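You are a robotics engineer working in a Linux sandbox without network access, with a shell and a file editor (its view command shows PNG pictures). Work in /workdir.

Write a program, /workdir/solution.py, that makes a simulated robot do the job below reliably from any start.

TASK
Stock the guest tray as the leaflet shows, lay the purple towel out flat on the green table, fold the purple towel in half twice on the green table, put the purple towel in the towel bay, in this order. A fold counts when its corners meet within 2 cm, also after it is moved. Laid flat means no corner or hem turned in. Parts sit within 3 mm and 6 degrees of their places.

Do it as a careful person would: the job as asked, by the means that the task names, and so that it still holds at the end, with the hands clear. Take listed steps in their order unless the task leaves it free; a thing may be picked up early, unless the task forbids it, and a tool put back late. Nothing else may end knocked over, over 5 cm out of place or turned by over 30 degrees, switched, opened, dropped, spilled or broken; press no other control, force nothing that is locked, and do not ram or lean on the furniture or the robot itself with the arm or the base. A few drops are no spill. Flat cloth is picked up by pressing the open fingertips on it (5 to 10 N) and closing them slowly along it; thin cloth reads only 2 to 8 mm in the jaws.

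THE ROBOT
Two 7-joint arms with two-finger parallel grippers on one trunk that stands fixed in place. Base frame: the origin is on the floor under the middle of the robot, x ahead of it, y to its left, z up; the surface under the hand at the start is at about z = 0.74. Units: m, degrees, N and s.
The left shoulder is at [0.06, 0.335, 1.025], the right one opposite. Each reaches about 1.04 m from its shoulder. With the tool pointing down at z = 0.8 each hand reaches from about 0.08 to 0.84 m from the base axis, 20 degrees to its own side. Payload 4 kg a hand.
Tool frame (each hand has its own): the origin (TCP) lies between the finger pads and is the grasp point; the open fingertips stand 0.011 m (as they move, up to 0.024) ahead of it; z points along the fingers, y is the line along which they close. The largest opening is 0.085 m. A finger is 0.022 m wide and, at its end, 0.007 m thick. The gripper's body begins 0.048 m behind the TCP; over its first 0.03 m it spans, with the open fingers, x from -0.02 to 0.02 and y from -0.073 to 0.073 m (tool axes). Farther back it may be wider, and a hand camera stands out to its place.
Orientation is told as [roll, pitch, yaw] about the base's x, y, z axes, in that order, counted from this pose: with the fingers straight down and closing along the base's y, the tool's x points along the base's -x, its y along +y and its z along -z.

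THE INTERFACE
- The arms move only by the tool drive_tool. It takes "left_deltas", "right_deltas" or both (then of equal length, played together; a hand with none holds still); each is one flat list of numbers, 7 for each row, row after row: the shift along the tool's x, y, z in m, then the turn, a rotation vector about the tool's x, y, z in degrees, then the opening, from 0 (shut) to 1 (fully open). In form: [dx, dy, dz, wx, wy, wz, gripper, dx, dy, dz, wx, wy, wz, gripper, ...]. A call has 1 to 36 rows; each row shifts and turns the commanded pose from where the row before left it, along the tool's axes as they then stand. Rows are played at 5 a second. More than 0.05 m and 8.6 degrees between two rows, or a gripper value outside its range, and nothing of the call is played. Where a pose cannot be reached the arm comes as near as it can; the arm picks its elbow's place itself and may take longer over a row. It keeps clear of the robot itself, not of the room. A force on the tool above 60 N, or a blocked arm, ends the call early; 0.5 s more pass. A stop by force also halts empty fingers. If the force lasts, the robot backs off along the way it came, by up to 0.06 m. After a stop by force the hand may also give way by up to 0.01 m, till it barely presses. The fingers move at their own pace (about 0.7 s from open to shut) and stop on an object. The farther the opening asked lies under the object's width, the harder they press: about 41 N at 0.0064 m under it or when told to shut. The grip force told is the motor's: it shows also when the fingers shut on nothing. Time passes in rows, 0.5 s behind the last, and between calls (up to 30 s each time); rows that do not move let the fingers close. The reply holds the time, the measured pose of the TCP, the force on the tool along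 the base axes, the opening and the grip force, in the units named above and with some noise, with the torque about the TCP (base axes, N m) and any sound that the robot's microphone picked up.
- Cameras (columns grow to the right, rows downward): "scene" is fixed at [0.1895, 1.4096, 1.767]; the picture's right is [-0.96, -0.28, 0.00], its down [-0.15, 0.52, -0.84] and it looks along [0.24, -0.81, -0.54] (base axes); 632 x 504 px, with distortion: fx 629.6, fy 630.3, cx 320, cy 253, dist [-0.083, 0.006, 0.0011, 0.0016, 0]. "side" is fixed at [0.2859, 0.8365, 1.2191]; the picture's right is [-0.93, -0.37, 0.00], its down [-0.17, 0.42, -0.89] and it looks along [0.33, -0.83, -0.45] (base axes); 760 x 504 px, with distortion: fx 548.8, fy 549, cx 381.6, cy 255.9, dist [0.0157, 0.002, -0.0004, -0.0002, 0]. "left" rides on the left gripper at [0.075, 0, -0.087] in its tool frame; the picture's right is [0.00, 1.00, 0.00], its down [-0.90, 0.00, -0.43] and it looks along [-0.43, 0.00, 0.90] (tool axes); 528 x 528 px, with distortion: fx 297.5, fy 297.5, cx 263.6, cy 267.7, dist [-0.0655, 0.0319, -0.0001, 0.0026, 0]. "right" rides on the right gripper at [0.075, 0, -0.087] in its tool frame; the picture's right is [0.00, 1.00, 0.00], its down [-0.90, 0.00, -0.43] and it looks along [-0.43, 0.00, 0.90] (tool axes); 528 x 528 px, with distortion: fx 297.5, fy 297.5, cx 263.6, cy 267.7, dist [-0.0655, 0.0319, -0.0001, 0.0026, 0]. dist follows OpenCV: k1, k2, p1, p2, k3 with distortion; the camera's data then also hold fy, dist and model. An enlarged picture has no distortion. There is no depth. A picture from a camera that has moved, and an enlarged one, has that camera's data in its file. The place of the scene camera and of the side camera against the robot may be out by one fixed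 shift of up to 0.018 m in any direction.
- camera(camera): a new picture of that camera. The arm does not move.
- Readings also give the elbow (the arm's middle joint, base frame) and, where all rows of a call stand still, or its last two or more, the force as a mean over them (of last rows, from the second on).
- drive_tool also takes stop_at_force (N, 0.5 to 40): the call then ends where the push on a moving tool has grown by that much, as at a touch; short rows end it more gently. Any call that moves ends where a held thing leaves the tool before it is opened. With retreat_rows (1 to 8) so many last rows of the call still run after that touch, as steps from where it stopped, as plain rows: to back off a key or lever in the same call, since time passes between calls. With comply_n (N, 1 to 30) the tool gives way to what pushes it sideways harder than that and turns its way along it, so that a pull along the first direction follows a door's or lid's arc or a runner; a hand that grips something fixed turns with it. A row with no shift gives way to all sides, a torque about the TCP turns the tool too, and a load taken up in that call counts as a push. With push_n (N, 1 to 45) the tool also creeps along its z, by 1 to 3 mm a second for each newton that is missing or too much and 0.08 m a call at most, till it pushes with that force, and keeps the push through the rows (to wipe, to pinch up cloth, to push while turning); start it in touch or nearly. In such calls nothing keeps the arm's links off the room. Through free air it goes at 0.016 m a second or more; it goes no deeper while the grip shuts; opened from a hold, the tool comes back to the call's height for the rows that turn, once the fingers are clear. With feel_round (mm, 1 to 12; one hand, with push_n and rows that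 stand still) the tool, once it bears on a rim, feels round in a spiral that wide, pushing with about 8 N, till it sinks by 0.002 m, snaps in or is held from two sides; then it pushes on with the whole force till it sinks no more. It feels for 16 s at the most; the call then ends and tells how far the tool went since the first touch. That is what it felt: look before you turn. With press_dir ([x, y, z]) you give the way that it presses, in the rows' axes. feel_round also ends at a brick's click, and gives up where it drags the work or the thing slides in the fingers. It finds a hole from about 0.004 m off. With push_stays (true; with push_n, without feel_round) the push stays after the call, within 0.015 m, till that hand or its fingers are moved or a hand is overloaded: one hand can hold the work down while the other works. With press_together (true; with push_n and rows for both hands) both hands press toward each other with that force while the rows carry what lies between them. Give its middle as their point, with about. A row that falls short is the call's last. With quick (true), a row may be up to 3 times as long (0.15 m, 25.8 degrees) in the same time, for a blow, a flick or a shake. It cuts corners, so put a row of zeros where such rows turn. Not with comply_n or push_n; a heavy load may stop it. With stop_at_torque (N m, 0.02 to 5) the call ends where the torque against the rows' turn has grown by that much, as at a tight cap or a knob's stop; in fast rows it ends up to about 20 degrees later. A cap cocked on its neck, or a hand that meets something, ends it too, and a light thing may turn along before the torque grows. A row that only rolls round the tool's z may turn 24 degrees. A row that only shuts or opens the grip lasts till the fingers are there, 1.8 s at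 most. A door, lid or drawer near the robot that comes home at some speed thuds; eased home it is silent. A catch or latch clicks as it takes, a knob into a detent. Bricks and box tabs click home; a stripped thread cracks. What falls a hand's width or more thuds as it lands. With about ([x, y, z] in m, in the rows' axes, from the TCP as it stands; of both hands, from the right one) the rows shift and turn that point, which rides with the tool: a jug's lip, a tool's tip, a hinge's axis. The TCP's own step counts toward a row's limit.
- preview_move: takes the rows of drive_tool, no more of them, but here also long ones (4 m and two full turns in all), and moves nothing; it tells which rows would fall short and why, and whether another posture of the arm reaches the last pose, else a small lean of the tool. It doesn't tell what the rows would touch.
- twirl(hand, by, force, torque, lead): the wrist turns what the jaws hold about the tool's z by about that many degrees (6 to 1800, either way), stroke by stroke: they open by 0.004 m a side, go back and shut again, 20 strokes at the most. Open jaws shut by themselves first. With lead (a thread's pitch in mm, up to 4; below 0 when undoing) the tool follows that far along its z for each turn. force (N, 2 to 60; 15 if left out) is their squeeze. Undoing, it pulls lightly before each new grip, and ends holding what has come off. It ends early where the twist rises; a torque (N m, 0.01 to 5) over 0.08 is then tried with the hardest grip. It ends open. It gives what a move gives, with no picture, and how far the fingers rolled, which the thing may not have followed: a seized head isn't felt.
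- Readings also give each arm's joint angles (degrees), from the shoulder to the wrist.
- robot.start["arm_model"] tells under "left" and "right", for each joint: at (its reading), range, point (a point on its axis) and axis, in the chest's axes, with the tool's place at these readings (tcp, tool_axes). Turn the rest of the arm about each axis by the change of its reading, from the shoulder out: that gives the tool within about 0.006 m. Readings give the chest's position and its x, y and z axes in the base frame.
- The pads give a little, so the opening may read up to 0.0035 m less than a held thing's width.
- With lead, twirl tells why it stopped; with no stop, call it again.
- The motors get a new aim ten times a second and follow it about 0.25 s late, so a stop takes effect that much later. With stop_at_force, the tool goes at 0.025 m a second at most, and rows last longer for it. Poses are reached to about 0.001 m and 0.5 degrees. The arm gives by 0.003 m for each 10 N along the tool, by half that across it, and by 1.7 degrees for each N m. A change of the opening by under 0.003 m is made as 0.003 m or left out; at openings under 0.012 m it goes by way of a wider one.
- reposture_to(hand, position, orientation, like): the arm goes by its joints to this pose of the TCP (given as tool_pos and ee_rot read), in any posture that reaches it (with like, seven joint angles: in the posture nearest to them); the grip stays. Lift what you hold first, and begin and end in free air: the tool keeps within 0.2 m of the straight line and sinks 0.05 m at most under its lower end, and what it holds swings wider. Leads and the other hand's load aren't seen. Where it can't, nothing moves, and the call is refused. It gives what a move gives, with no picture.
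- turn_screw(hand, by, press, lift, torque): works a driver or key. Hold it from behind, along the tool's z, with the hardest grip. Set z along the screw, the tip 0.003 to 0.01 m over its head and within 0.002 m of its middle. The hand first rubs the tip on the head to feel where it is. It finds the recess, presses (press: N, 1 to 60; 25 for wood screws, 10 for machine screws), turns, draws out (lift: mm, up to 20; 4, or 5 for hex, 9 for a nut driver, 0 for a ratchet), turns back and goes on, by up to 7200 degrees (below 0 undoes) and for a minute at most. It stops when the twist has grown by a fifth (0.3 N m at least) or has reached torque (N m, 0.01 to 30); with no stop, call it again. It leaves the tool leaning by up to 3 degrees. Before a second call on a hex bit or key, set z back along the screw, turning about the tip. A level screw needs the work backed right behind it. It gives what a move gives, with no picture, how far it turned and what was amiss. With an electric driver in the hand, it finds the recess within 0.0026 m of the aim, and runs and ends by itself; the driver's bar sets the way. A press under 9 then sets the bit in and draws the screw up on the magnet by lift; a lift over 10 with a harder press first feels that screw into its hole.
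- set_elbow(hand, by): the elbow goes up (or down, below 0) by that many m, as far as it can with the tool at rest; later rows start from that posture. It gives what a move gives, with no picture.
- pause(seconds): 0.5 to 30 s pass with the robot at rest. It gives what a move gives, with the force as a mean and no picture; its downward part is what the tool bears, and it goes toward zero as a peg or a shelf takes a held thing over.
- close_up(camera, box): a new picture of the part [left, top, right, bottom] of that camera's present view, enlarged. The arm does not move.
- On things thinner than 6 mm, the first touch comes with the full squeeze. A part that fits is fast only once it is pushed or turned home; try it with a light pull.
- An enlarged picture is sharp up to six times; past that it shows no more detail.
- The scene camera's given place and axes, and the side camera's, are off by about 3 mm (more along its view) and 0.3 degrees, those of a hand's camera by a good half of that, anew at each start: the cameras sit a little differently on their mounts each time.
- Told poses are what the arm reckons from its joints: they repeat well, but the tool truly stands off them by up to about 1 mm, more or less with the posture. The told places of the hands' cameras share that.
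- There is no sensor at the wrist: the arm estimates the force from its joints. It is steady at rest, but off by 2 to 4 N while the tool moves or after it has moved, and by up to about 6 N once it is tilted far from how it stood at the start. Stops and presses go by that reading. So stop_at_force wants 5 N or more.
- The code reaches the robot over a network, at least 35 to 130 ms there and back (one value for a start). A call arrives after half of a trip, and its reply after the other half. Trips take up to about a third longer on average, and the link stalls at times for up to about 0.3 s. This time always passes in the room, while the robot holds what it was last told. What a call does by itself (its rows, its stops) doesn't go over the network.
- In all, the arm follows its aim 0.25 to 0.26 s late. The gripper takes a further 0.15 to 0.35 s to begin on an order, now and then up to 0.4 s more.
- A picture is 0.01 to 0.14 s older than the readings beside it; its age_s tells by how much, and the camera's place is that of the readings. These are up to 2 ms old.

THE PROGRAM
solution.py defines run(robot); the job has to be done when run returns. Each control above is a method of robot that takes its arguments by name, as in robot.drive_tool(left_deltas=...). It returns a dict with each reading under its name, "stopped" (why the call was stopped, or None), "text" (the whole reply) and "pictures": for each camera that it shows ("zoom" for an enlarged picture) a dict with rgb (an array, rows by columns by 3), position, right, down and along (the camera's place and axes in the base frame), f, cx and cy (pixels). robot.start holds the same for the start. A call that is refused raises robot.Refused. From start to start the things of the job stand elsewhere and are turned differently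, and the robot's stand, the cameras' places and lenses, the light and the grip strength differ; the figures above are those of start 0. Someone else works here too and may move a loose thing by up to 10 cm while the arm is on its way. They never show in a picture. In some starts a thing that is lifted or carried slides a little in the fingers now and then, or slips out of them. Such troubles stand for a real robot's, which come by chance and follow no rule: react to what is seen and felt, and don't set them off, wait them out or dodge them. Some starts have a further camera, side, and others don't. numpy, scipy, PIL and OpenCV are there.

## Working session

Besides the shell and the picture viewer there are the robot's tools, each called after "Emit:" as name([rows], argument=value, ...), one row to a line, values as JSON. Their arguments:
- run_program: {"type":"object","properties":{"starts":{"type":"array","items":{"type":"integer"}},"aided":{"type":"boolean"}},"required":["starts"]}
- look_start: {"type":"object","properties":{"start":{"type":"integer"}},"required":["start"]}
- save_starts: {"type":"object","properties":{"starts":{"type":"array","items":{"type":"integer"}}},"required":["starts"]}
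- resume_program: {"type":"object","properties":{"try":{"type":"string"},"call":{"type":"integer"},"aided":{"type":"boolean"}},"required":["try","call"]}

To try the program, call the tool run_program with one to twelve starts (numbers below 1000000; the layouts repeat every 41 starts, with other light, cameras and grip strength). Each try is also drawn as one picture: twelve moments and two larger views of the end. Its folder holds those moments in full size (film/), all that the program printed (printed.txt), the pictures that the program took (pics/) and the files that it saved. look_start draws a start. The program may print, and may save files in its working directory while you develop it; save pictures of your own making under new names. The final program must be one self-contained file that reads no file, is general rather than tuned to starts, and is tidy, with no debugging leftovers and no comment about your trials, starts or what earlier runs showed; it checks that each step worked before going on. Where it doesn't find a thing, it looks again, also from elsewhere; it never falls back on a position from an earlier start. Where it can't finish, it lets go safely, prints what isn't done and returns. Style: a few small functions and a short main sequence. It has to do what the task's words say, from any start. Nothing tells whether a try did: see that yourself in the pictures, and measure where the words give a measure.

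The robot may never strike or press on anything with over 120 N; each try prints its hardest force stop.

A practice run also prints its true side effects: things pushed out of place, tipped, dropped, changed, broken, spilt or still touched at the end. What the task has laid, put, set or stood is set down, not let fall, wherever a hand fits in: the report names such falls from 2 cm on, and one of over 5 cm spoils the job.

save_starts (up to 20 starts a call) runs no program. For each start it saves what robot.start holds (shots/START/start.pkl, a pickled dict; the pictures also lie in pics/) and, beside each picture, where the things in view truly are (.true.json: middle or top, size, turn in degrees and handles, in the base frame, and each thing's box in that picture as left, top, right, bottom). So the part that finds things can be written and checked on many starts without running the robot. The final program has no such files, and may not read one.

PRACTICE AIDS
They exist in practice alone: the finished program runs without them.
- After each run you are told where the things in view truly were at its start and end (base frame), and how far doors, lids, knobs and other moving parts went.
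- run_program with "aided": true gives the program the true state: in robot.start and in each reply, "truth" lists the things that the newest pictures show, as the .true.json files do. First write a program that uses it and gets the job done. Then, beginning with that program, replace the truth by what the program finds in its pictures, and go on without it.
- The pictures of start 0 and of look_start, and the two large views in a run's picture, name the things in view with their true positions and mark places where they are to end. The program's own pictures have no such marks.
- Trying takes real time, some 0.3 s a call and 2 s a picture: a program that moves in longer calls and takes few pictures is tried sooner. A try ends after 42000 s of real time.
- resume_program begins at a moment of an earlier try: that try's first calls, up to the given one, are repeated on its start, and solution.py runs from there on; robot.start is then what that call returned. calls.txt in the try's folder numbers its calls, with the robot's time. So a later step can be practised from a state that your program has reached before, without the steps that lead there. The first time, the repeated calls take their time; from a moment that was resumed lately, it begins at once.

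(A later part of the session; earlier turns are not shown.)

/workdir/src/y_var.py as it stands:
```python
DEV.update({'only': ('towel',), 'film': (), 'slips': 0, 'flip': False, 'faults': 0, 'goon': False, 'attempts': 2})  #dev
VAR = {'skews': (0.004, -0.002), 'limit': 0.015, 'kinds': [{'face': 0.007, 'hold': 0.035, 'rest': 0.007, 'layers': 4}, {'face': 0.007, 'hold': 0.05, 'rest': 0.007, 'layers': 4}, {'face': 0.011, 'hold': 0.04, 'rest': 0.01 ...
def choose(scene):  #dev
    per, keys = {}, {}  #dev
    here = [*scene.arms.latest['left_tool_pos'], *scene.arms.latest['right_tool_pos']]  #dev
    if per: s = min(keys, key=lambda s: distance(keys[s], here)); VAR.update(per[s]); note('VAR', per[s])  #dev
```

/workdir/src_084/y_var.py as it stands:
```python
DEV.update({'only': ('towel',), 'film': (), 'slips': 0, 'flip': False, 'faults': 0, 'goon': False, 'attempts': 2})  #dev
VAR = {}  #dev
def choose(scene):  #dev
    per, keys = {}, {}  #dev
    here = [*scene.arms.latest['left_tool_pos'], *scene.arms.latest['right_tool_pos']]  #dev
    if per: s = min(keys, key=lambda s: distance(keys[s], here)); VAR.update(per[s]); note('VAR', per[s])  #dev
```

```bash
cd /workdir && ls && ls runs | tail -15 && grep -E "CORNERS|TUCK|Trouble:|stopped:" runs/086_*/log.txt | cut -c1-220 | head -90
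```

```text
build.sh
dev
final_044.py
final_056.py
final_072.py
pics
runs
shots
solution.py
src
src_034
src_035
src_036
src_037
src_040
src_041
src_042
src_044
src_050
src_052
src_056
src_062
src_067
src_071
src_072
src_081
src_084
start0
view
085_start762
085_start765
085_start768
085_start773
085_start778
086_start781
086_start784
086_start787
086_start790
086_start794
086_start797
086_start800
086_start803
086_start806
086_start809
runs/086_start781/log.txt:[65 129 454] CORNERS ([14, 2], [-3, 0], [[0, 2], [-11, -2], [-16, -2], [-14, 0]], [10, 21, 3, 9], np.float64(0.754), 0)
runs/086_start781/log.txt:[83 170 614] CORNERS ([20, 3], [-3, -3], [[2, 0], [-14, -4], [-7, -5], [1, -3]], [13, 21, 3, 8], np.float64(0.759), 0)
runs/086_start781/log.txt:[83 170 614] TUCK {'face': 0.011, 'hold': 0.04, 'rest': 0.011, 'layers': 5}
runs/086_start781/log.txt:[89 183 667] CORNERS ([19, 3], [-2, -4], [[-3, 2], [-21, 0], [-14, -3], [-6, -1]], [13, 21, 3, 7], np.float64(0.759), 1)
runs/086_start781/log.txt:[89 183 667] TUCK {'face': 0.011, 'hold': 0.04, 'rest': 0.011, 'layers': 5}
runs/086_start781/log.txt:[95 196 718] CORNERS ([20, 4], [-3, -3], [[-10, 5], [-27, 2], [-21, 0], [-12, 1]], [13, 21, 3, 7], np.float64(0.759), 1)
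runs/086_start781/log.txt:[95 196 718] TUCK {'face': 0.007, 'hold': 0.05, 'rest': 0.007, 'layers': 4}
runs/086_start784/log.txt:[56 106 342] CORNERS ([23, -2], [-3, 0], [[0, 1], [-20, 1], [-15, -3], [-16, 6]], [13, 22, 3, 9], np.float64(0.754), 0)
runs/086_start784/log.txt:[56 106 342] TUCK {'face': 0.007, 'hold': 0.035, 'rest': 0.007, 'layers': 4}
runs/086_start784/log.txt:[62 122 390] CORNERS ([21, -2], [-3, 0], [[-4, 1], [-21, 2], [-15, -2], [-17, 5]], [8, 23, 3, 10], np.float64(0.754), 0)
runs/086_start784/log.txt:[62 122 390] TUCK {'face': 0.007, 'hold': 0.05, 'rest': 0.007, 'layers': 4}
runs/086_start784/log.txt:[68 137 437] CORNERS ([21, -4], [-3, 0], [[-6, 2], [-22, 4], [-19, -2], [-20, 5]], [7, 21, 3, 9], np.float64(0.754), 0)
runs/086_start784/log.txt:[68 137 437] TUCK {'face': 0.011, 'hold': 0.04, 'rest': 0.011, 'layers': 5}
runs/086_start784/log.txt:[90 194 662] CORNERS ([26, 0], [-2, -1], [[-1, 0], [-24, 0], [-9, -9], [-10, -1]], [12, 21, 3, 8], np.float64(0.759), 0)
runs/086_start784/log.txt:[90 194 662] TUCK {'face': 0.007, 'hold': 0.05, 'rest': 0.007, 'layers': 4}
runs/086_start784/log.txt:[96 206 713] CORNERS ([24, 2], [-2, -2], [[-7, 3], [-29, 3], [-18, -4], [-18, 3]], [12, 21, 3, 9], np.float64(0.759), 0)
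runs/086_start784/log.txt:[96 206 713] TUCK {'face': 0.007, 'hold': 0.035, 'rest': 0.007, 'layers': 4}
runs/086_start784/log.txt:[102 219 767] CORNERS ([22, 3], [-2, -4], [[-9, 6], [-29, 5], [-19, -2], [-19, 5]], [12, 22, 3, 9], np.float64(0.759), 0)
runs/086_start784/log.txt:[102 219 767] TUCK {'face': 0.007, 'hold': 0.05, 'rest': 0.007, 'layers': 4}
runs/086_start787/log.txt:[56 106 330] CORNERS ([12, 6], [-1, -1], [[-2, 1], [-12, -6], [-13, -2], [-16, 2]], [10, 22, 3, 9], np.float64(0.754), 0)
runs/086_start787/log.txt:[74 144 484] CORNERS ([21, 3], [-1, -2], [[1, -2], [-18, -5], [-3, -6], [-4, -2]], [13, 22, 3, 8], np.float64(0.759), 1)
runs/086_start787/log.txt:[74 144 484] TUCK {'face': 0.007, 'hold': 0.05, 'rest': 0.007, 'layers': 4}
runs/086_start787/log.txt:[81 167 547] CORNERS ([21, 2], [-1, 0], [[-2, -1], [-20, -4], [-9, -5], [-9, 0]], [12, 22, 3, 9], np.float64(0.759), 1)
runs/086_start787/log.txt:[81 167 547] TUCK {'face': 0.007, 'hold': 0.035, 'rest': 0.007, 'layers': 4}
runs/086_start787/log.txt:[87 188 613] CORNERS ([21, 3], [0, -2], [[0, 0], [-19, -3], [-7, -4], [-10, 1]], [11, 23, 3, 9], np.float64(0.759), 1)
runs/086_start787/log.txt:[87 188 613] TUCK {'face': 0.011, 'hold': 0.04, 'rest': 0.011, 'layers': 5}
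runs/086_start790/log.txt:[62 124 442] CORNERS ([-1, 1], [41, -2], [[0, 1], [-41, 2], [-39, 5], [-38, 9]], [3, 24, 3, 13], np.float64(0.754), 0)
runs/086_start790/log.txt:[67 130 450] Trouble: Trouble('the towel is not folded in half twice')
runs/086_start790/log.txt:[87 159 491] Trouble: Trouble('the towel is not folded in half twice')
runs/086_start794/log.txt:[71 153 527] CORNERS ([18, 11], [-1, -2], [[-1, -1], [-17, -10], [-16, -5], [-15, 0]], [8, 26, 3, 8], np.float64(0.754), 0)
runs/086_start794/log.txt:[71 153 527] TUCK {'face': 0.011, 'hold': 0.04, 'rest': 0.011, 'layers': 5}
runs/086_start794/log.txt:[77 168 575] CORNERS ([18, 8], [-4, -1], [[-5, 0], [-19, -8], [-22, -4], [-20, 0]], [7, 26, 3, 8], np.float64(0.754), 1)
runs/086_start794/log.txt:[77 168 575] TUCK {'face': 0.007, 'hold': 0.035, 'rest': 0.007, 'layers': 4}
runs/086_start794/log.txt:[83 183 625] CORNERS ([18, 9], [-3, -1], [[-7, 1], [-21, -8], [-24, -4], [-20, 1]], [6, 25, 3, 8], np.float64(0.754), 0)
runs/086_start794/log.txt:[83 183 625] TUCK {'face': 0.007, 'hold': 0.035, 'rest': 0.007, 'layers': 4}
runs/086_start794/log.txt:[105 240 867] CORNERS ([19, 8], [4, -3], [[6, -3], [-17, -9], [-1, -15], [0, -5]], [12, 25, 3, 7], np.float64(0.759), 27)
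runs/086_start794/log.txt:[105 240 867] TUCK {'face': 0.007, 'hold': 0.035, 'rest': 0.007, 'layers': 4}
runs/086_start794/log.txt:[107 248 874] stopped: the right hand fell short ['right hand out of reach, approached as far as the arm can: row 1 (row 1: joint 4 at its end (1 is at the shoulder); short by 0.01 m and 0.0 deg
runs/086_start794/log.txt:[107 248 874] Trouble: Trouble('the right hand fell short')
runs/086_start797/log.txt:[62 136 449] CORNERS ([18, 2], [-2, 0], [[-2, 3], [-17, 0], [-16, 10], [-20, 9]], [7, 25, 3, 9], np.float64(0.754), 0)
runs/086_start797/log.txt:[62 136 449] TUCK {'face': 0.007, 'hold': 0.05, 'rest': 0.007, 'layers': 4}
runs/086_start797/log.txt:[68 153 496] CORNERS ([15, 2], [0, 0], [[-5, 5], [-19, 1], [-18, 11], [-21, 10]], [7, 25, 3, 10], np.float64(0.754), 0)
runs/086_start797/log.txt:[68 153 496] TUCK {'face': 0.007, 'hold': 0.035, 'rest': 0.007, 'layers': 4}
runs/086_start797/log.txt:[74 170 549] CORNERS ([16, 2], [-2, -1], [[-8, 5], [-20, 2], [-21, 12], [-22, 11]], [6, 25, 3, 10], np.float64(0.754), 0)
runs/086_start797/log.txt:[74 170 549] TUCK {'face': 0.007, 'hold': 0.035, 'rest': 0.007, 'layers': 4}
runs/086_start797/log.txt:[96 228 776] CORNERS ([25, 6], [-3, -1], [[-2, -1], [-22, -7], [-14, 3], [-6, 1]], [11, 25, 3, 7], np.float64(0.759), 0)
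runs/086_start797/log.txt:[96 228 776] TUCK {'face': 0.011, 'hold': 0.04, 'rest': 0.011, 'layers': 5}
runs/086_start797/log.txt:[102 243 833] CORNERS ([23, 5], [-2, -1], [[-5, 2], [-25, -3], [-20, 6], [-10, 3]], [12, 24, 3, 8], np.float64(0.759), 0)
runs/086_start797/log.txt:[102 243 833] TUCK {'face': 0.011, 'hold': 0.04, 'rest': 0.011, 'layers': 5}
runs/086_start797/log.txt:[108 258 883] CORNERS ([21, 7], [-1, -3], [[-9, 5], [-28, 0], [-24, 8], [-14, 6]], [12, 24, 3, 7], np.float64(0.759), 0)
runs/086_start797/log.txt:[108 258 883] TUCK {'face': 0.011, 'hold': 0.04, 'rest': 0.011, 'layers': 5}
runs/086_start800/log.txt:[53 107 350] CORNERS ([23, -6], [-4, 0], [[0, 4], [-20, 8], [-19, 7], [-16, 5]], [11, 21, 3, 9], np.float64(0.754), 1)
runs/086_start800/log.txt:[53 107 350] TUCK {'face': 0.007, 'hold': 0.035, 'rest': 0.007, 'layers': 4}
runs/086_start800/log.txt:[59 124 399] CORNERS ([21, -7], [-4, 0], [[-5, 5], [-22, 10], [-20, 10], [-17, 6]], [7, 22, 3, 9], np.float64(0.754), 1)
runs/086_start800/log.txt:[59 124 399] TUCK {'face': 0.011, 'hold': 0.04, 'rest': 0.011, 'layers': 5}
runs/086_start800/log.txt:[65 140 448] CORNERS ([18, -6], [-2, -2], [[-8, 6], [-24, 12], [-26, 10], [-21, 6]], [6, 22, 3, 8], np.float64(0.754), 1)
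runs/086_start800/log.txt:[65 140 448] TUCK {'face': 0.007, 'hold': 0.035, 'rest': 0.007, 'layers': 4}
runs/086_start800/log.txt:[87 195 670] CORNERS ([29, -10], [-2, -2], [[3, 3], [-22, 12], [-13, 6], [-8, 3]], [9, 21, 3, 8], np.float64(0.759), 1)
runs/086_start800/log.txt:[87 195 670] TUCK {'face': 0.007, 'hold': 0.035, 'rest': 0.007, 'layers': 4}
runs/086_start803/log.txt:[71 170 562] CORNERS ([20, 10], [-4, 1], [[0, -2], [-17, -12], [-17, -10], [-16, -3]], [7, 25, 3, 8], np.float64(0.754), 0)
runs/086_start803/log.txt:[71 170 562] TUCK {'face': 0.011, 'hold': 0.04, 'rest': 0.011, 'layers': 5}
runs/086_start803/log.txt:[77 187 612] CORNERS ([17, 8], [-4, 0], [[-6, -3], [-19, -10], [-24, -10], [-20, -3]], [6, 25, 3, 8], np.float64(0.754), 0)
runs/086_start803/log.txt:[77 187 612] TUCK {'face': 0.011, 'hold': 0.04, 'rest': 0.011, 'layers': 5}
runs/086_start803/log.txt:[83 203 664] CORNERS ([16, 8], [-3, -1], [[-8, -3], [-21, -9], [-27, -10], [-21, -2]], [6, 25, 3, 7], np.float64(0.754), 0)
runs/086_start803/log.txt:[83 203 664] TUCK {'face': 0.011, 'hold': 0.04, 'rest': 0.011, 'layers': 5}
runs/086_start803/log.txt:[105 261 875] CORNERS ([22, 9], [-3, -2], [[0, -2], [-19, -9], [-15, -18], [-7, -4]], [6, 24, 3, 3], np.float64(0.759), 0)
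runs/086_start803/log.txt:[105 261 875] TUCK {'face': 0.007, 'hold': 0.035, 'rest': 0.007, 'layers': 4}
runs/086_start806/log.txt:[62 137 474] CORNERS ([25, -3], [-4, -1], [[0, 4], [-21, 6], [-17, 10], [-23, 12]], [7, 23, 3, 12], np.float64(0.754), 0)
runs/086_start806/log.txt:[62 137 474] TUCK {'face': 0.007, 'hold': 0.035, 'rest': 0.007, 'layers': 4}
runs/086_start806/log.txt:[68 154 521] CORNERS ([21, -4], [-3, -1], [[-5, 6], [-23, 8], [-21, 11], [-25, 13]], [3, 23, 3, 11], np.float64(0.754), 0)
runs/086_start806/log.txt:[68 154 521] TUCK {'face': 0.011, 'hold': 0.04, 'rest': 0.011, 'layers': 5}
runs/086_start806/log.txt:[74 171 572] CORNERS ([22, -4], [-3, -2], [[-12, 8], [-31, 11], [-35, 11], [-39, 15]], [3, 22, 3, 10], np.float64(0.754), 0)
runs/086_start806/log.txt:[74 171 572] TUCK {'face': 0.007, 'hold': 0.035, 'rest': 0.007, 'layers': 4}
runs/086_start806/log.txt:[105 247 830] CORNERS ([33, -6], [-3, -2], [[2, -1], [-28, 6], [-38, -10], [-22, 4]], [3, 20, 3, 4], np.float64(0.759), 0)
runs/086_start806/log.txt:[105 247 830] TUCK {'face': 0.007, 'hold': 0.035, 'rest': 0.007, 'layers': 4}
runs/086_start809/log.txt:[62 129 436] CORNERS ([30, -13], [26, 17], [[-25, 12], [-55, -4], [2, 2], [-4, 5]], [40, 42, 3, 16], np.float64(0.754), 0)
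runs/086_start809/log.txt:[62 129 436] TUCK {'face': 0.011, 'hold': 0.04, 'rest': 0.011, 'layers': 5}
runs/086_start809/log.txt:[68 145 489] CORNERS ([37, 3], [-3, -2], [[24, 6], [-11, 1], [-12, 4], [-17, 8]], [3, 19, 3, 13], np.float64(0.754), 0)
runs/086_start809/log.txt:[68 145 489] TUCK {'face': 0.007, 'hold': 0.035, 'rest': 0.007, 'layers': 4}
runs/086_start809/log.txt:[74 161 538] CORNERS ([36, -1], [-2, -2], [[27, 3], [-10, 3], [-13, 5], [-17, 10]], [3, 20, 3, 12], np.float64(0.754), 0)
runs/086_start809/log.txt:[74 161 538] TUCK {'face': 0.011, 'hold': 0.04, 'rest': 0.011, 'layers': 5}
runs/086_start809/log.txt:[114 255 885] CORNERS ([3, -1], [40, -3], [[0, 1], [-42, 2], [-42, 6], [-48, 8]], [3, 19, 3, 11], np.float64(0.759), 0)
```

```bash
cd /workdir && diff src_084/h_towel.py src/h_towel.py; for f in src/*.py; do b=$(basename $f); cmp -s $f src_084/$b || echo "differs: $b"; done; wc -l src/*.py; cat build.sh
```

```text
163,164c163
< def take(scene, pinches, outline=None):
<     """Press the open fingertips down, and draw the outer finger in while the inner one holds still."""
---
> def hover(scene, pinches):
170,171c169,172
<     if outline and not outline.shown_in(scene.look(pinch.hand), LAYER * pinch.layers):
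<         raise Trouble('the towel is no longer where it was')
---
> 
> 
> def draw_in(scene, pinches, rest=0):
>     """Press the open fingertips down, and draw the outer finger in to this opening while the inner one holds still."""
175c176
<         widths = pinch.width * np.clip(np.arange(13, -4, -1) / 11, 0, 1)
---
>         widths = np.clip(pinch.width * np.arange(13, -4, -1) / 11, rest, pinch.width)
179a181,188
> 
> 
> def take(scene, pinches, outline=None):
>     """Pinch up the towel, if it still has this outline."""
>     hover(scene, pinches)
>     if outline and not outline.shown_in(scene.look(pinches[-1].hand), LAYER * pinches[-1].layers):
>         raise Trouble('the towel is no longer where it was')
>     draw_in(scene, pinches)
294c303
<                for hand, corner, skew in zip(scene.arms.hands, outline.ends(NEAR), SKEWS)]
---
>                for hand, corner, skew in zip(scene.arms.hands, outline.ends(NEAR), VAR.get('skews', SKEWS))]
336a346,386
>     outline = look_at_towel(scene, 4); park(scene, scene.arms.left)  #dev
>     with suppress(Trouble): even_corners(scene, outline, -outward, TABLE)  #dev
> 
> 
> def layer_corners(scene, hand, corner, axes):
>     """Look straight down on the folded towel's corners. Tells where the top one is, and the lower one that stands out most."""
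>     tool = tool_pose(corner + 0.15 * Z, heading(corner - hand.shoulder) + 90 * hand.side)
>     travel(scene, hand, within_reach(hand, moved(tool, flat(corner - place(tool, CAMERA_MOUNT)))), JAWS).arrive()
>     view, steps = scene.look(hand), np.arange(-0.06, 0.025, 0.001)
>     points = corner + steps[:, None, None] * axes[0] + steps[:, None] * axes[1]
>     towel = largest(sample(view.coloured(TOWEL_COLOUR), view.project(points)) > 0.5)
>     shade = ndimage.gaussian_filter(sample(view.rgb, view.project(points))[..., 1], 0.7)
>     top = largest(towel & (shade > 0.9 * ndimage.maximum_filter(shade * ndimage.binary_erosion(towel), 7)))
>     upper, *lower = (points[mask][(points[mask] @ weights @ [1, 1]).argmax()]
>                      for mask, weights in ((top, axes.T), (towel, axes.T * (2, 1)), (towel, axes.T * (1, 2))))
>     cnote(view, corner, axes, upper, lower)  #dev
>     return upper, max(lower, key=lambda point: distance(point, upper))
> 
> 
> def even_corners(scene, outline, open_end, floor):
>     """Tuck in a lower corner of the folded towel for as long as one stands far out from under the top one."""
>     hand, axes = scene.arms.right, np.array([open_end, np.cross(open_end, Z)])
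>     corner = flat(max(outline.corners, key=lambda corner: corner @ axes.sum(0))) + Z * (floor + 0.014)
>     for _ in range(3):
>         upper, lower = layer_corners(scene, hand, corner, axes)
>         outward, along = sorted(axes, key=lambda axis: (upper - lower) @ axis)
>         proud = (lower - upper) @ outward
>         if proud < 0.011 or distance(upper, lower) < VAR.get('limit', 0.017):
>             return
>         V = VAR['kinds'][int(DEV['rng'].integers(len(VAR['kinds'])))]; note('TUCK', V)  #dev
>         edge, obstacles = lower - 0.013 * along - V['face'] * outward - 0.007 * Z, Obstacles(scene)
>         options = [Pinch(hand, edge, outward, sense, proud + V['hold'], V['layers']) for sense in (1, -1)]
>         pinch = max(options, key=lambda option: ease(obstacles, option, [option.start]))
>         gap = min(obstacles.gaps(place(pinch.start, hand_points(round(1000 * pinch.width))))[1:], default=1)
>         note('   ease', round(gap, 4), mm(place(inverse(scene.bay), lower)))  #dev
>         if gap < 0.0005:
>             return
>         hover(scene, [pinch])
>         draw_in(scene, [pinch], pinch.width - proud + V['rest'])
>         note('   pressed', hand.reading('force'), round(place(hand.aim, tip_ahead(hand.opening) * Z)[2] - floor, 4))  #dev
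>         let_go(scene, [hand], (0.012 * Z, hand.opening + 0.004))
373,374c423,424
< def lies_in_bay(scene):
<     """Look down on the bay, find the tray again, and tell whether the towel lies within the bay's walls."""
---
> def seen_in_bay(scene):
>     """Look down on the bay and find the tray again. Tells the towel's outline, if it lies within the bay's walls."""
380c430
<         return False
---
>         return None
387c437
<     return True
---
>     return outline
423c473
<     if lies_in_bay(scene):
---
>     if seen_in_bay(scene):
435c485
<     if not lies_in_bay(scene):
---
>     if not (outline := seen_in_bay(scene)):
436a487
>     even_corners(scene, outline, onward, scene.bay[2, 3])
differs: h_towel.py
differs: y_dev.py
differs: y_var.py
   108 src/a_geometry.py
   158 src/b_motion.py
   112 src/c_shapes.py
   350 src/d_vision.py
   231 src/e_scene.py
   259 src/f_planning.py
   353 src/g_parts.py
   487 src/h_towel.py
    74 src/y_dev.py
    29 src/y_trial.py
     6 src/y_var.py
    64 src/z_main.py
  2231 total
#!/bin/bash
# dev build: all sources; "./build.sh final" strips the dev lines and files
cd /workdir
if [ "$1" = final ]; then cat $(ls src/*.py | grep -v '/y_') | grep -v '#dev$' > solution.py; else cat src/*.py > solution.py; fi
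python3 -c "import solution" && wc -l solution.py
```

```bash
cd /workdir && cp -r src src_086_tuck && cp src_084/h_towel.py src_084/y_dev.py src_084/y_var.py src/ && cat src/h_towel.py
```

```text
# ---------------------------------------------------------------- the towel

SIDE, LAYER = 0.317, 0.006
BITE = 0.05  # how far the jaws are open when they come down on an edge
OUTSIDE = 0.004  # how far outside an edge the outer finger comes down
FLAP = 0.045  # how far a pinched edge unrolls when it is let go
CORNER_HOLD = 0.013  # how far from a corner a hem is taken, so that the corner itself is in the jaws
SKEWS = (0.017, -0.002)  # how far the left and the right corner are led to the right in the first fold
EXTRA_LEANS = sorted((max(along, -2 * along) + 3 * abs(across), along, across)
                     for along in range(-30, 41, 5) for across in range(-18, 19, 6))
# The last stations of the fingertips that lay the folded towel down: ahead, aside, height, and the hand's lean.
# Leaning back over the towel lifts the lowest corners, so that they fall with the others; the pull aside smooths it.
STRAIGHT = [(-0.03, 0, 0.045, 10), (0, 0, 0.025, 10)]
SMOOTHING = [(-0.055, 0.018, 0.045, 10), (-0.005, 0.018, 0.025, -25), (0, -0.005, 0.025, -25)]
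ALL_LAYERS = 0.0113  # the least that the jaws read when they have a sure hold on four layers
PACKET_HOLDS = ((0.064, 0.024), (0.064, 0), (0.072, 0))  # the bite, and how far from the middle toward the hems
SWERVE = 3  # how far the folded towel turns to the right when it is drawn by a hold beside its middle
PACKET = Shape([prism(175, 100, 0, 0, 120)], [], None, 180)  # the folded towel, hanging from the jaws


@dataclass
class Outline:
    """The towel from above. Its corners run far left, near left, near right, far right."""
    corners: np.ndarray
    area: float
    rim: np.ndarray

    @property
    def middle(self):
        return self.corners.mean(0)

    @property
    def lengths(self):
        return np.linalg.norm(self.corners - np.roll(self.corners, -1, axis=0), axis=1)

    def ends(self, side):
        return self.corners[side % 4], self.corners[(side + 1) % 4]

    def outward(self, side):
        first, last = self.ends(side)
        return np.cross(unit(last - first), Z)

    def edge(self, point, outward):
        """How far out the towel reaches on a finger's breadth, along the line through a point."""
        near = self.rim[abs((self.rim - point) @ np.cross(Z, outward)) < 0.011]
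        return point + outward * ((near - point) @ outward).max()

    def shown_in(self, view, height):
        """Whether the towel still ends here, as far as the view tells."""
        inward = 0.012 * unit(self.middle - self.rim)
        inside, outside = self.rim + Z * height + inward, self.rim + Z * height - inward
        purple = view.coloured(TOWEL_COLOUR)
        seen = view.sees(inside) & view.sees(outside)
        agree = (sample(purple, view.project(inside)) - sample(purple, view.project(outside)))[seen]
        note('shown', len(agree), round(float(agree.mean()), 2))  #dev
        return agree.sum() >= 0.6 * len(agree)

    def measures(self, depth, width, tolerance):
        """Whether it is a full rectangle of this size."""
        diagonals = np.linalg.norm(self.corners[:2] - self.corners[2:], axis=1)
        return (abs(self.lengths - (depth, width, depth, width)).max() < tolerance and np.ptp(diagonals) < 2 * tolerance
                and abs(self.area - depth * width) < tolerance * (depth + width))


LEFT, NEAR, RIGHT, FAR = range(4)


@dataclass
class Pinch:
    """One hand's hold on an edge of the towel: the outer finger comes down beside it, the inner one on it."""
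    hand: Hand
    edge: np.ndarray
    outward: np.ndarray
    sense: int  # on which side the hand's camera is
    width: float
    layers: int = 1

    def tool(self, tips, outward=None, tilt=0):
        """The pose with the shut fingertips at this point."""
        outward = self.outward if outward is None else outward
        return backed(tool_pose(tips, heading(outward) + 90 * self.sense, np.cross(Z, outward) * tilt), tip_ahead(0))

    @property
    def flap(self):
        """How much of the towel comes into the jaws."""
        return self.width - OUTSIDE

    def closing(self, width):
        """The pose at this opening with the inner finger on its spot and the outer one low over the table."""
        tilt = np.radians(5 * self.layers)
        tilt = min(tilt, 0.003 * self.layers / max(width, 0.001))
        inner = self.edge - self.outward * self.flap + Z * (0.0035 * self.layers)
        middle = inner + (self.outward * np.cos(tilt) - Z * np.sin(tilt)) * width / 2
        return backed(self.tool(middle, tilt=np.degrees(tilt)), tip_ahead(width) - tip_ahead(0))

    @property
    def start(self):
        return self.closing(self.width)


def sharpened(rough, neighbours, rim, reach):
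    """Where the two edges meet that run from a rounded corner toward its neighbours, going by their first stretch."""
    corner = rough
    for _ in range(3):
        normals, offsets = [], []
        for neighbour in neighbours:
            along = unit(neighbour - corner)
            across = np.array([-along[1], along[0]])
            ahead, aside = (rim - corner) @ along, (rim - corner) @ across
            near = (0.004 < ahead) & (ahead < reach) & (abs(aside) < 0.007)
            if near.sum() < 8 or np.ptp(ahead[near]) < 0.005:
                return rough
            slope, offset = np.polyfit(ahead[near], aside[near], 1)
            normals.append(across - slope * along)
            offsets.append(normals[-1] @ corner + offset)
        corner = np.linalg.lstsq(normals, offsets, rcond=None)[0]
    return corner if distance(corner, rough) < 0.008 else rough


def trace(scene, views, height):
    """The outline, in these views, of the towel with its edges at this height."""
    steps = np.arange(-0.3, 0.3, 0.001)
    points = GRID[scene.towel].mean(0) + steps[:, None, None] * X + steps[:, None] * Y + height * Z
    patch = largest(overhead(views, [view.coloured(TOWEL_COLOUR) for view in views], points) > 0.6)
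    if patch.sum() < 5000:
        raise Trouble('the towel is not to be seen')
    patch = ndimage.binary_fill_holes(patch)
    rim = points[ndimage.binary_dilation(patch) & ~patch][:, :2]
    hull = cv2.approxPolyDP(cv2.convexHull(np.float32(rim)), 0.001, True)[:, 0]
    rough = np.array(max(itertools.combinations(hull, 4), key=lambda four: cv2.contourArea(np.array(four))), float)
    rough = np.roll(rough, -rough.sum(1).argmax(), axis=0)
    corners = [sharpened(rough[i], rough[[i - 1, i - 3]], rim, 0.011 + height) for i in range(4)]
    return Outline(np.insert(corners, 2, TABLE, axis=1), patch.sum() * 1e-6, np.insert(rim, 2, TABLE, axis=1))


def look_at_towel(scene, layers):
    """Look down on the towel with both cameras."""
    for _ in range(2):
        if not scene.towel.any():
            raise Trouble('the towel is not to be seen')
        middle = GRID[scene.towel].mean(0)
        for hand in scene.arms.hands:
            over = tool_pose(flat(middle) + (0, 0.145 * hand.side, 1.06), 90 * hand.side)
            travel(scene, hand, within_reach(hand, over), JAWS)
        scene.arms.play()
        views = [scene.look(hand) for hand in scene.arms.hands]
        scene.map_table(views)
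        if scene.towel.any() and distance(GRID[scene.towel].mean(0), middle) < 0.06:
            break
    outline = trace(scene, views, LAYER * layers)
    tnote('look', outline, views)  #dev
    return outline


def together(goals, stride=0.02):
    """Queue straight moves that the hands begin and end together."""
    rows = max(len(hand.path(hand.aim, hand.yaw, goal, stride)[0]) for hand, goal in goals.items())
    for hand, goal in goals.items():
        hand.go(goal, rows=rows)


def take(scene, pinches, outline=None):
    """Press the open fingertips down, and draw the outer finger in while the inner one holds still."""
    for pinch in pinches:
        travel(scene, pinch.hand, backed(pinch.start, 0.06), pinch.width)
    scene.arms.play()
    for pinch in pinches:
        pinch.hand.arrive()
    if outline and not outline.shown_in(scene.look(pinch.hand), LAYER * pinch.layers):
        raise Trouble('the towel is no longer where it was')
    together({pinch.hand: moved(pinch.start, 0.002 * Z) for pinch in pinches})
    scene.arms.play()
    for pinch in pinches:
        widths = pinch.width * np.clip(np.arange(13, -4, -1) / 11, 0, 1)
        offset = pinch.hand.aim @ inverse(pinch.start)
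        for leading, width in zip(widths[1:], widths):
            pinch.hand.step(offset @ pinch.closing((leading + width) / 2), width)
    scene.arms.play(push_n=7)
    tnote('pinched', [(p.hand.name, p.hand.reading('width'), 'G%.1f' % p.hand.reading('grip_force'), p.hand.reading('force'), np.round(p.hand.aim[:3, 3], 4), round((p.edge - place(p.hand.aim, 0.024 * Z)) @ p.outward, 4), p.hand.reading('joint angles')) for p in pinches])  #dev
    for pinch in pinches:
        if not min(0.0026 * pinch.layers, 0.008) < pinch.hand.reading('width') < 0.012 + 0.003 * pinch.layers:
            raise Trouble('the fingers missed the towel')


def let_go(scene, hands, *strokes):
    """Open the jaws in strokes, each a shift of the hands and an opening, and rise."""
    for hand in hands:
        for shift, width in strokes:
            start, opening = hand.aim, max(hand.opening, hand.reading('width'))
            for part in (1 / 4, 2 / 4, 3 / 4, 1, 1):
                hand.step(within_reach(hand, moved(start, shift * part)), opening + (width - opening) * part)
        for rise, stride in ((0.03, 0.01), (0.05, 0.025)):
            hand.go(within_reach(hand, moved(hand.aim, rise * Z)), stride=stride)
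    scene.arms.play()
    tnote('let go')  #dev


def unroll(scene, hands, onward):
    """Let go of an edge that has been turned over: it is curled up in the jaws, and has to unroll onward."""
    let_go(scene, hands, (-0.018 * onward, 0.043), (0.045 * onward + 0.004 * Z, 0.06))


def hem_pinches(scene, outline, side, insets, width):
    """Both hands' holds on the near or far hem, so far from its left and right end."""
    ends = sorted(outline.ends(side), key=lambda corner: -corner[1])
    along, outward = unit(ends[0] - ends[1]), outline.outward(side)
    facing = int(np.sign(outward[0]))
    return [Pinch(hand, outline.edge(end - along * inset * hand.side, outward), outward, hand.side * facing, width)
            for hand, end, inset in zip(scene.arms.hands, ends, insets)]


def flat_spot(scene):
    """The pose of the square of table where the spread towel has most room and both hands reach it."""
    free = scene.table
    for thing in (scene.tray, scene.board, scene.leaflet):
        free = free & ~thing.covers(GRID)
    room = np.minimum(ndimage.distance_transform_edt(free) * CELL, 0.035)
    room += 0.1 * np.minimum(ndimage.distance_transform_edt(~scene.tray.covers(GRID)) * CELL, 0.1)
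    middles, best = GRID[::2, ::2].reshape(-1, 3), (-np.inf, None)
    square = np.array([turn(Z, yaw) @ (0.5, at, 0) for yaw in range(0, 360, 90) for at in np.arange(-0.5, 0.5, 0.1)]) * SIDE
    for yaw in range(-20, 21, 5):
        worth = on_grid(room, middles[:, None] + square @ turn(Z, yaw).T).min(1) - 1e-4 * abs(yaw) - 0.02 * middles[:, 0]
        for hand in scene.arms.hands:
            far, near = (np.linalg.norm(flat(middles + turn(Z, yaw) @ (ahead, 0.13 * hand.side, 0) - hand.shoulder), axis=1)
                         for ahead in (0.14, -0.12))
            worth -= np.maximum(far - 0.7, 0) + np.maximum(0.29 - near, 0)
        best = max(best, (worth.max(), pose(middles[worth.argmax()], turn(Z, yaw))), key=by_score)
    note('flat spot', round(best[0], 4), show(best[1]))  #dev
    return best[1]


def draw_out(scene, outline, side, lift):
    """Take the near or far hem with both hands and draw the towel out over the table, if need be after lifting it clear."""
    spot, insets = flat_spot(scene), (0.018, 0.018) if lift else (0.06, 0.014)
    pinches = hem_pinches(scene, outline, side, insets, BITE if lift else 0.047)
    take(scene, pinches)
    span = min(distance(pinches[0].edge, pinches[1].edge) + 0.01, SIDE - sum(insets) - 0.004)
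    outward, hanging = spot[:3, 0] * (1 if side == FAR else -1), SIDE - BITE

    def carry(onward, height, stride):
        middle = spot[:3, 3] + outward * (onward - SIDE / 2) + spot[:3, 1] * (insets[1] - insets[0]) / 2 + Z * height
        lean = -90 * max(height - 0.03, 0) * np.sign(outward[0])
        tools = [pinch.tool(middle + spot[:3, 1] * pinch.hand.side * span / 2, outward, lean) for pinch in pinches]
        together({pinch.hand: within_reach(pinch.hand, tool) for pinch, tool in zip(pinches, tools)}, stride)

    together({pinch.hand: moved(pinch.hand.aim, 0.02 * Z) for pinch in pinches}, 0.01)
    if lift:
        carry(SIDE / 2 + (outline.middle - spot[:3, 3]) @ outward, hanging + 0.03, 0.025)
        carry(-0.015, hanging + 0.03, 0.025)
        carry(-0.015, hanging + 0.01, 0.025)
        carry(hanging - 0.025, 0.03, 0.02)
    carry(hanging, 0.03, 0.012)
    carry(hanging, 0.015, 0.012)
    scene.arms.play()
    tnote('laid')  #dev
    let_go(scene, scene.arms.hands, (0 * Z, 0.05))


def lay_flat(scene):
    """Draw the towel out till it lies flat, and tell its outline. A pleat left at one hem falls out when the other is taken."""
    for attempt, side in enumerate((NEAR, NEAR, FAR, NEAR, FAR, None)):
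        outline = look_at_towel(scene, 1)
        if outline.measures(SIDE, SIDE, 0.018):
            return outline
        if side:
            draw_out(scene, outline, side, lift=attempt > 0)
    raise Trouble('the towel does not lie flat')


def turn_over(scene, pinches, targets, height):
    """Carry the pinched edge in an arc, till the fingertips stand over the targets at this height."""
    starts = [place(pinch.hand.aim, tip_ahead(0) * Z) for pinch in pinches]
    for angle in np.linspace(0, np.pi, 17)[1:]:
        part, rise = (1 - np.cos(angle)) / 2, Z * (0.105 * np.sin(angle) + height)
        together({pinch.hand: pinch.tool(start + ((target - start) * part + rise) * angle / np.pi)
                  for pinch, start, target in zip(pinches, starts, targets)}, 0.04)
    scene.arms.play()
    tnote('turned')  #dev


def fold_toward(scene):
    """The first fold, once the towel lies flat: both hands lay the far hem on the near one.

    The upper layer goes a little to the right, since it gains on the lower one in the second fold.
    """
    outline = lay_flat(scene)
    scene.hem = outline.ends(NEAR)
    pinches = hem_pinches(scene, outline, FAR, (CORNER_HOLD, CORNER_HOLD), BITE)
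    take(scene, pinches, outline)
    onward = outline.outward(NEAR)
    right = np.cross(Z, onward)
    targets = [corner - onward * FLAP + right * (CORNER_HOLD * hand.side + skew)
               for hand, corner, skew in zip(scene.arms.hands, outline.ends(NEAR), SKEWS)]
    turn_over(scene, pinches, targets, 0.022)
    unroll(scene, scene.arms.hands, onward)


def ease(obstacles, pinch, tools):
    """How well a hand gets to these poses: clear of everything, and well within its reach."""
    points = hand_points(round(1000 * pinch.width))
    gap = min(min(obstacles.gaps(place(tool, points))[1:], default=1) for tool in tools)
    _, spans, _, _, windings = zip(*map(pinch.hand.posture, tools))
    strain = 0.1 * max(max(spans) - 0.66, 0) + 1e-4 * max(np.abs(windings).max() - 120, 0)
    return min(gap, 0.02) - strain - sum(not pinch.hand.reaches(tool) for tool in tools)


def near_corners(outline, hem):
    """Where the near corners of the folded strip lie, going by its outline and by where the lower hem lay before."""
    if max(np.linalg.norm(outline.rim - corner, axis=1).min() for corner in hem) > 0.018:
        hem = outline.ends(NEAR)
    leftward = unit(hem[0] - hem[1])
    onward = np.cross(Z, leftward)
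    for corner, outward in zip(hem, (leftward, -leftward)):
        overhang = (outline.edge(corner - 0.025 * outward, onward) - corner) @ onward
        yield outline.edge(corner - 0.022 * onward, outward) + onward * (0.022 + min(overhang, overhang / 2))


def fold_across(scene):
    """The second fold: one hand lays the left end on the right one, so that the near corners meet."""
    outline = look_at_towel(scene, 2)
    if not outline.measures(SIDE / 2, SIDE, 0.04):
        raise Trouble('the towel is not folded in half')
    left, right = near_corners(outline, scene.hem)
    outward = unit(left - right)
    onward = np.cross(Z, outward)
    edge = outline.edge(left - onward * 0.067, outward)
    target = edge - outward * ((2 * edge - left - right) @ outward - FLAP + 0.006) - onward * 0.004
    options = [Pinch(hand, edge, outward, sense, BITE, 2) for hand in scene.arms.hands for sense in (1, -1)]
    obstacles = Obstacles(scene)
    pinch = max(options, key=lambda option: ease(obstacles, option, [option.start, option.tool(target + 0.03 * Z)]))
    note('AIM', mm([left, right, edge, target]), pinch.hand.name, pinch.sense)  #dev
    park(scene, pinch.hand.other)
    take(scene, [pinch], outline)
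    turn_over(scene, [pinch], [target], 0.034)
    unroll(scene, [pinch.hand], -outward)


def laying(pinch, outline, tips, outward, ending):
    """The poses that lay the hanging towel down till the fingertips are over a point, and what their leans cost."""
    hanging = (pinch.edge - outline.edge(pinch.edge, -pinch.outward)) @ pinch.outward - pinch.flap
    ahead, aside, *_ = ending[0]
    stations = [(ahead + 0.03 - hanging, aside, hanging + clearance, 10) for clearance in (0.05, 0.02)] + ending
    sideways, yaw, way, cost = np.cross(Z, outward), heading(outward) + 90 * pinch.sense, [], 0
    for ahead, aside, height, lean in stations:
        at = tips + outward * ahead + sideways * aside + Z * height
        for awkwardness, along, across in EXTRA_LEANS:
            tool = backed(tool_pose(at, yaw, (lean + along) * sideways + across * outward), tip_ahead(0))
            if pinch.hand.reaches(tool):
                break
        way.append(tool)
        cost += (5 if lean < 0 else 1) * awkwardness
    return way, cost


def plan_stowing(scene, outline, bite, aside):
    """The best hold on the folded towel's open end, the way it then points in the bay, and the poses that lay it there."""
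    hand, obstacles = scene.arms.right, Obstacles(scene)
    outward = unit(np.mean(outline.ends(RIGHT), axis=0) - np.mean(outline.ends(LEFT), axis=0))
    edge = outline.edge(outline.middle + aside * outline.outward(NEAR), outward)
    options = []
    for sense, quarter in itertools.product((1, -1), range(4)):
        pinch = Pinch(hand, edge, outward, sense, bite, 4)
        tips = (edge - outward * (pinch.flap - 0.002) - outline.middle) @ turn(Z, heading(outward))
        laid = scene.bay @ pose(rotation=turn(Z, 90 * quarter + SWERVE))
        way, leaning = laying(pinch, outline, place(laid, tips), laid[:3, 0], SMOOTHING)
        turning = abs(hand.unwound(way[0]) - hand.unwound(pinch.start))
        options.append((ease(obstacles, pinch, [pinch.start, *way]) - 2e-5 * turning - 5e-5 * leaning, pinch, laid[:3, 0], way))
    note('stow options', [round(float(o[0]), 4) for o in options], [np.int32(yaw_and_lean(t)[1] @ pose(rotation=turn(Z, heading(max(options, key=by_score)[2])))[:3, :2]).tolist() for t in max(options, key=by_score)[3]])  #dev
    return max(options, key=by_score)[1:]


def lies_in_bay(scene):
    """Look down on the bay, find the tray again, and tell whether the towel lies within the bay's walls."""
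    hand, middle = scene.arms.right, scene.bay[:3, 3]
    travel(scene, hand, within_reach(hand, tool_pose(middle + 0.28 * Z, heading(middle - hand.shoulder))), JAWS).arrive()
    view = scene.look(hand)
    sight_tray(scene, view, BAY)
    if sample(view.coloured(TOWEL_COLOUR), view.project(place(scene.bay, loop(150, 150, 40, 15)))).mean() < 0.3:
        return False
    scene.map_table([view])
    outline = trace(scene, [view], 0.03)
    tnote('stowed', outline, [view])  #dev
    note('in bay', mm(place(inverse(scene.bay), outline.rim).min(0)), mm(place(inverse(scene.bay), outline.rim).max(0)))  #dev
    if abs(place(inverse(scene.bay), outline.rim)).max() > 0.11:
        raise Trouble('the towel lies over the wall of the bay')
    return True


def let_packet_go(scene, pinch, outward):
    """Open the jaws with the inner finger at rest, so that the layers unroll without being drawn along."""
    let_go(scene, [pinch.hand], (outward * (pinch.width - pinch.hand.reading('width')) / 2 + 0.005 * Z, pinch.flap))


def lift_packet(scene, hand):
    """Pick the folded towel up, by another hold if the lowest layer is barely held. Tells how to lay it down."""
    for hold in PACKET_HOLDS:
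        hold = VAR.get('hold', hold)  #dev
        outline = look_at_towel(scene, 4)
        if not outline.measures(SIDE / 2, SIDE / 2, 0.035):
            raise Trouble('the towel is not folded in half twice')
        pinch, onward, way = plan_stowing(scene, outline, *hold)
        *rising, lowest = laying(pinch, outline, pinch.edge - pinch.outward * pinch.flap, pinch.outward, STRAIGHT)[0]
        park(scene, hand.other)
        take(scene, [pinch], outline)
        hand.go(lowest, stride=0.018)
        if hand.reading('width') > ALL_LAYERS or hold == PACKET_HOLDS[-1]:
            break
        let_packet_go(scene, pinch, pinch.outward)
    for tool in rising[::-1]:
        hand.go(tool, stride=0.018)
    hand.play()
    tnote('lifted')  #dev
    hand.load, hand.held, scene.towel = Thing('towel', PACKET), np.eye(4), np.zeros_like(scene.towel)
    return pinch, onward, way


def stow(scene):
    """Take the folded towel by its open end, which keeps the layers together, and lay it into the bay spine first."""
    hand = scene.arms.right
    if VAR.get('plan'): trial(scene)  #dev
    park(scene, hand.other)
    if lies_in_bay(scene):
        return
    pinch, onward, way = lift_packet(scene, hand)
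    travel(scene, hand, way[0]).play()
    tnote('over')  #dev
    for tool in way[1:]:
        hand.go(tool, stride=0.015)
    hand.play()
    tnote('in', (hand.reading('width'), hand.reading('grip_force'), hand.reading('force')))  #dev
    hand.load = None
    let_packet_go(scene, pinch, onward)
    note('bay', show(scene.bay), 'outward', np.round(onward, 2))  #dev
    if not lies_in_bay(scene):
        raise Trouble('the towel has not reached the bay')
```

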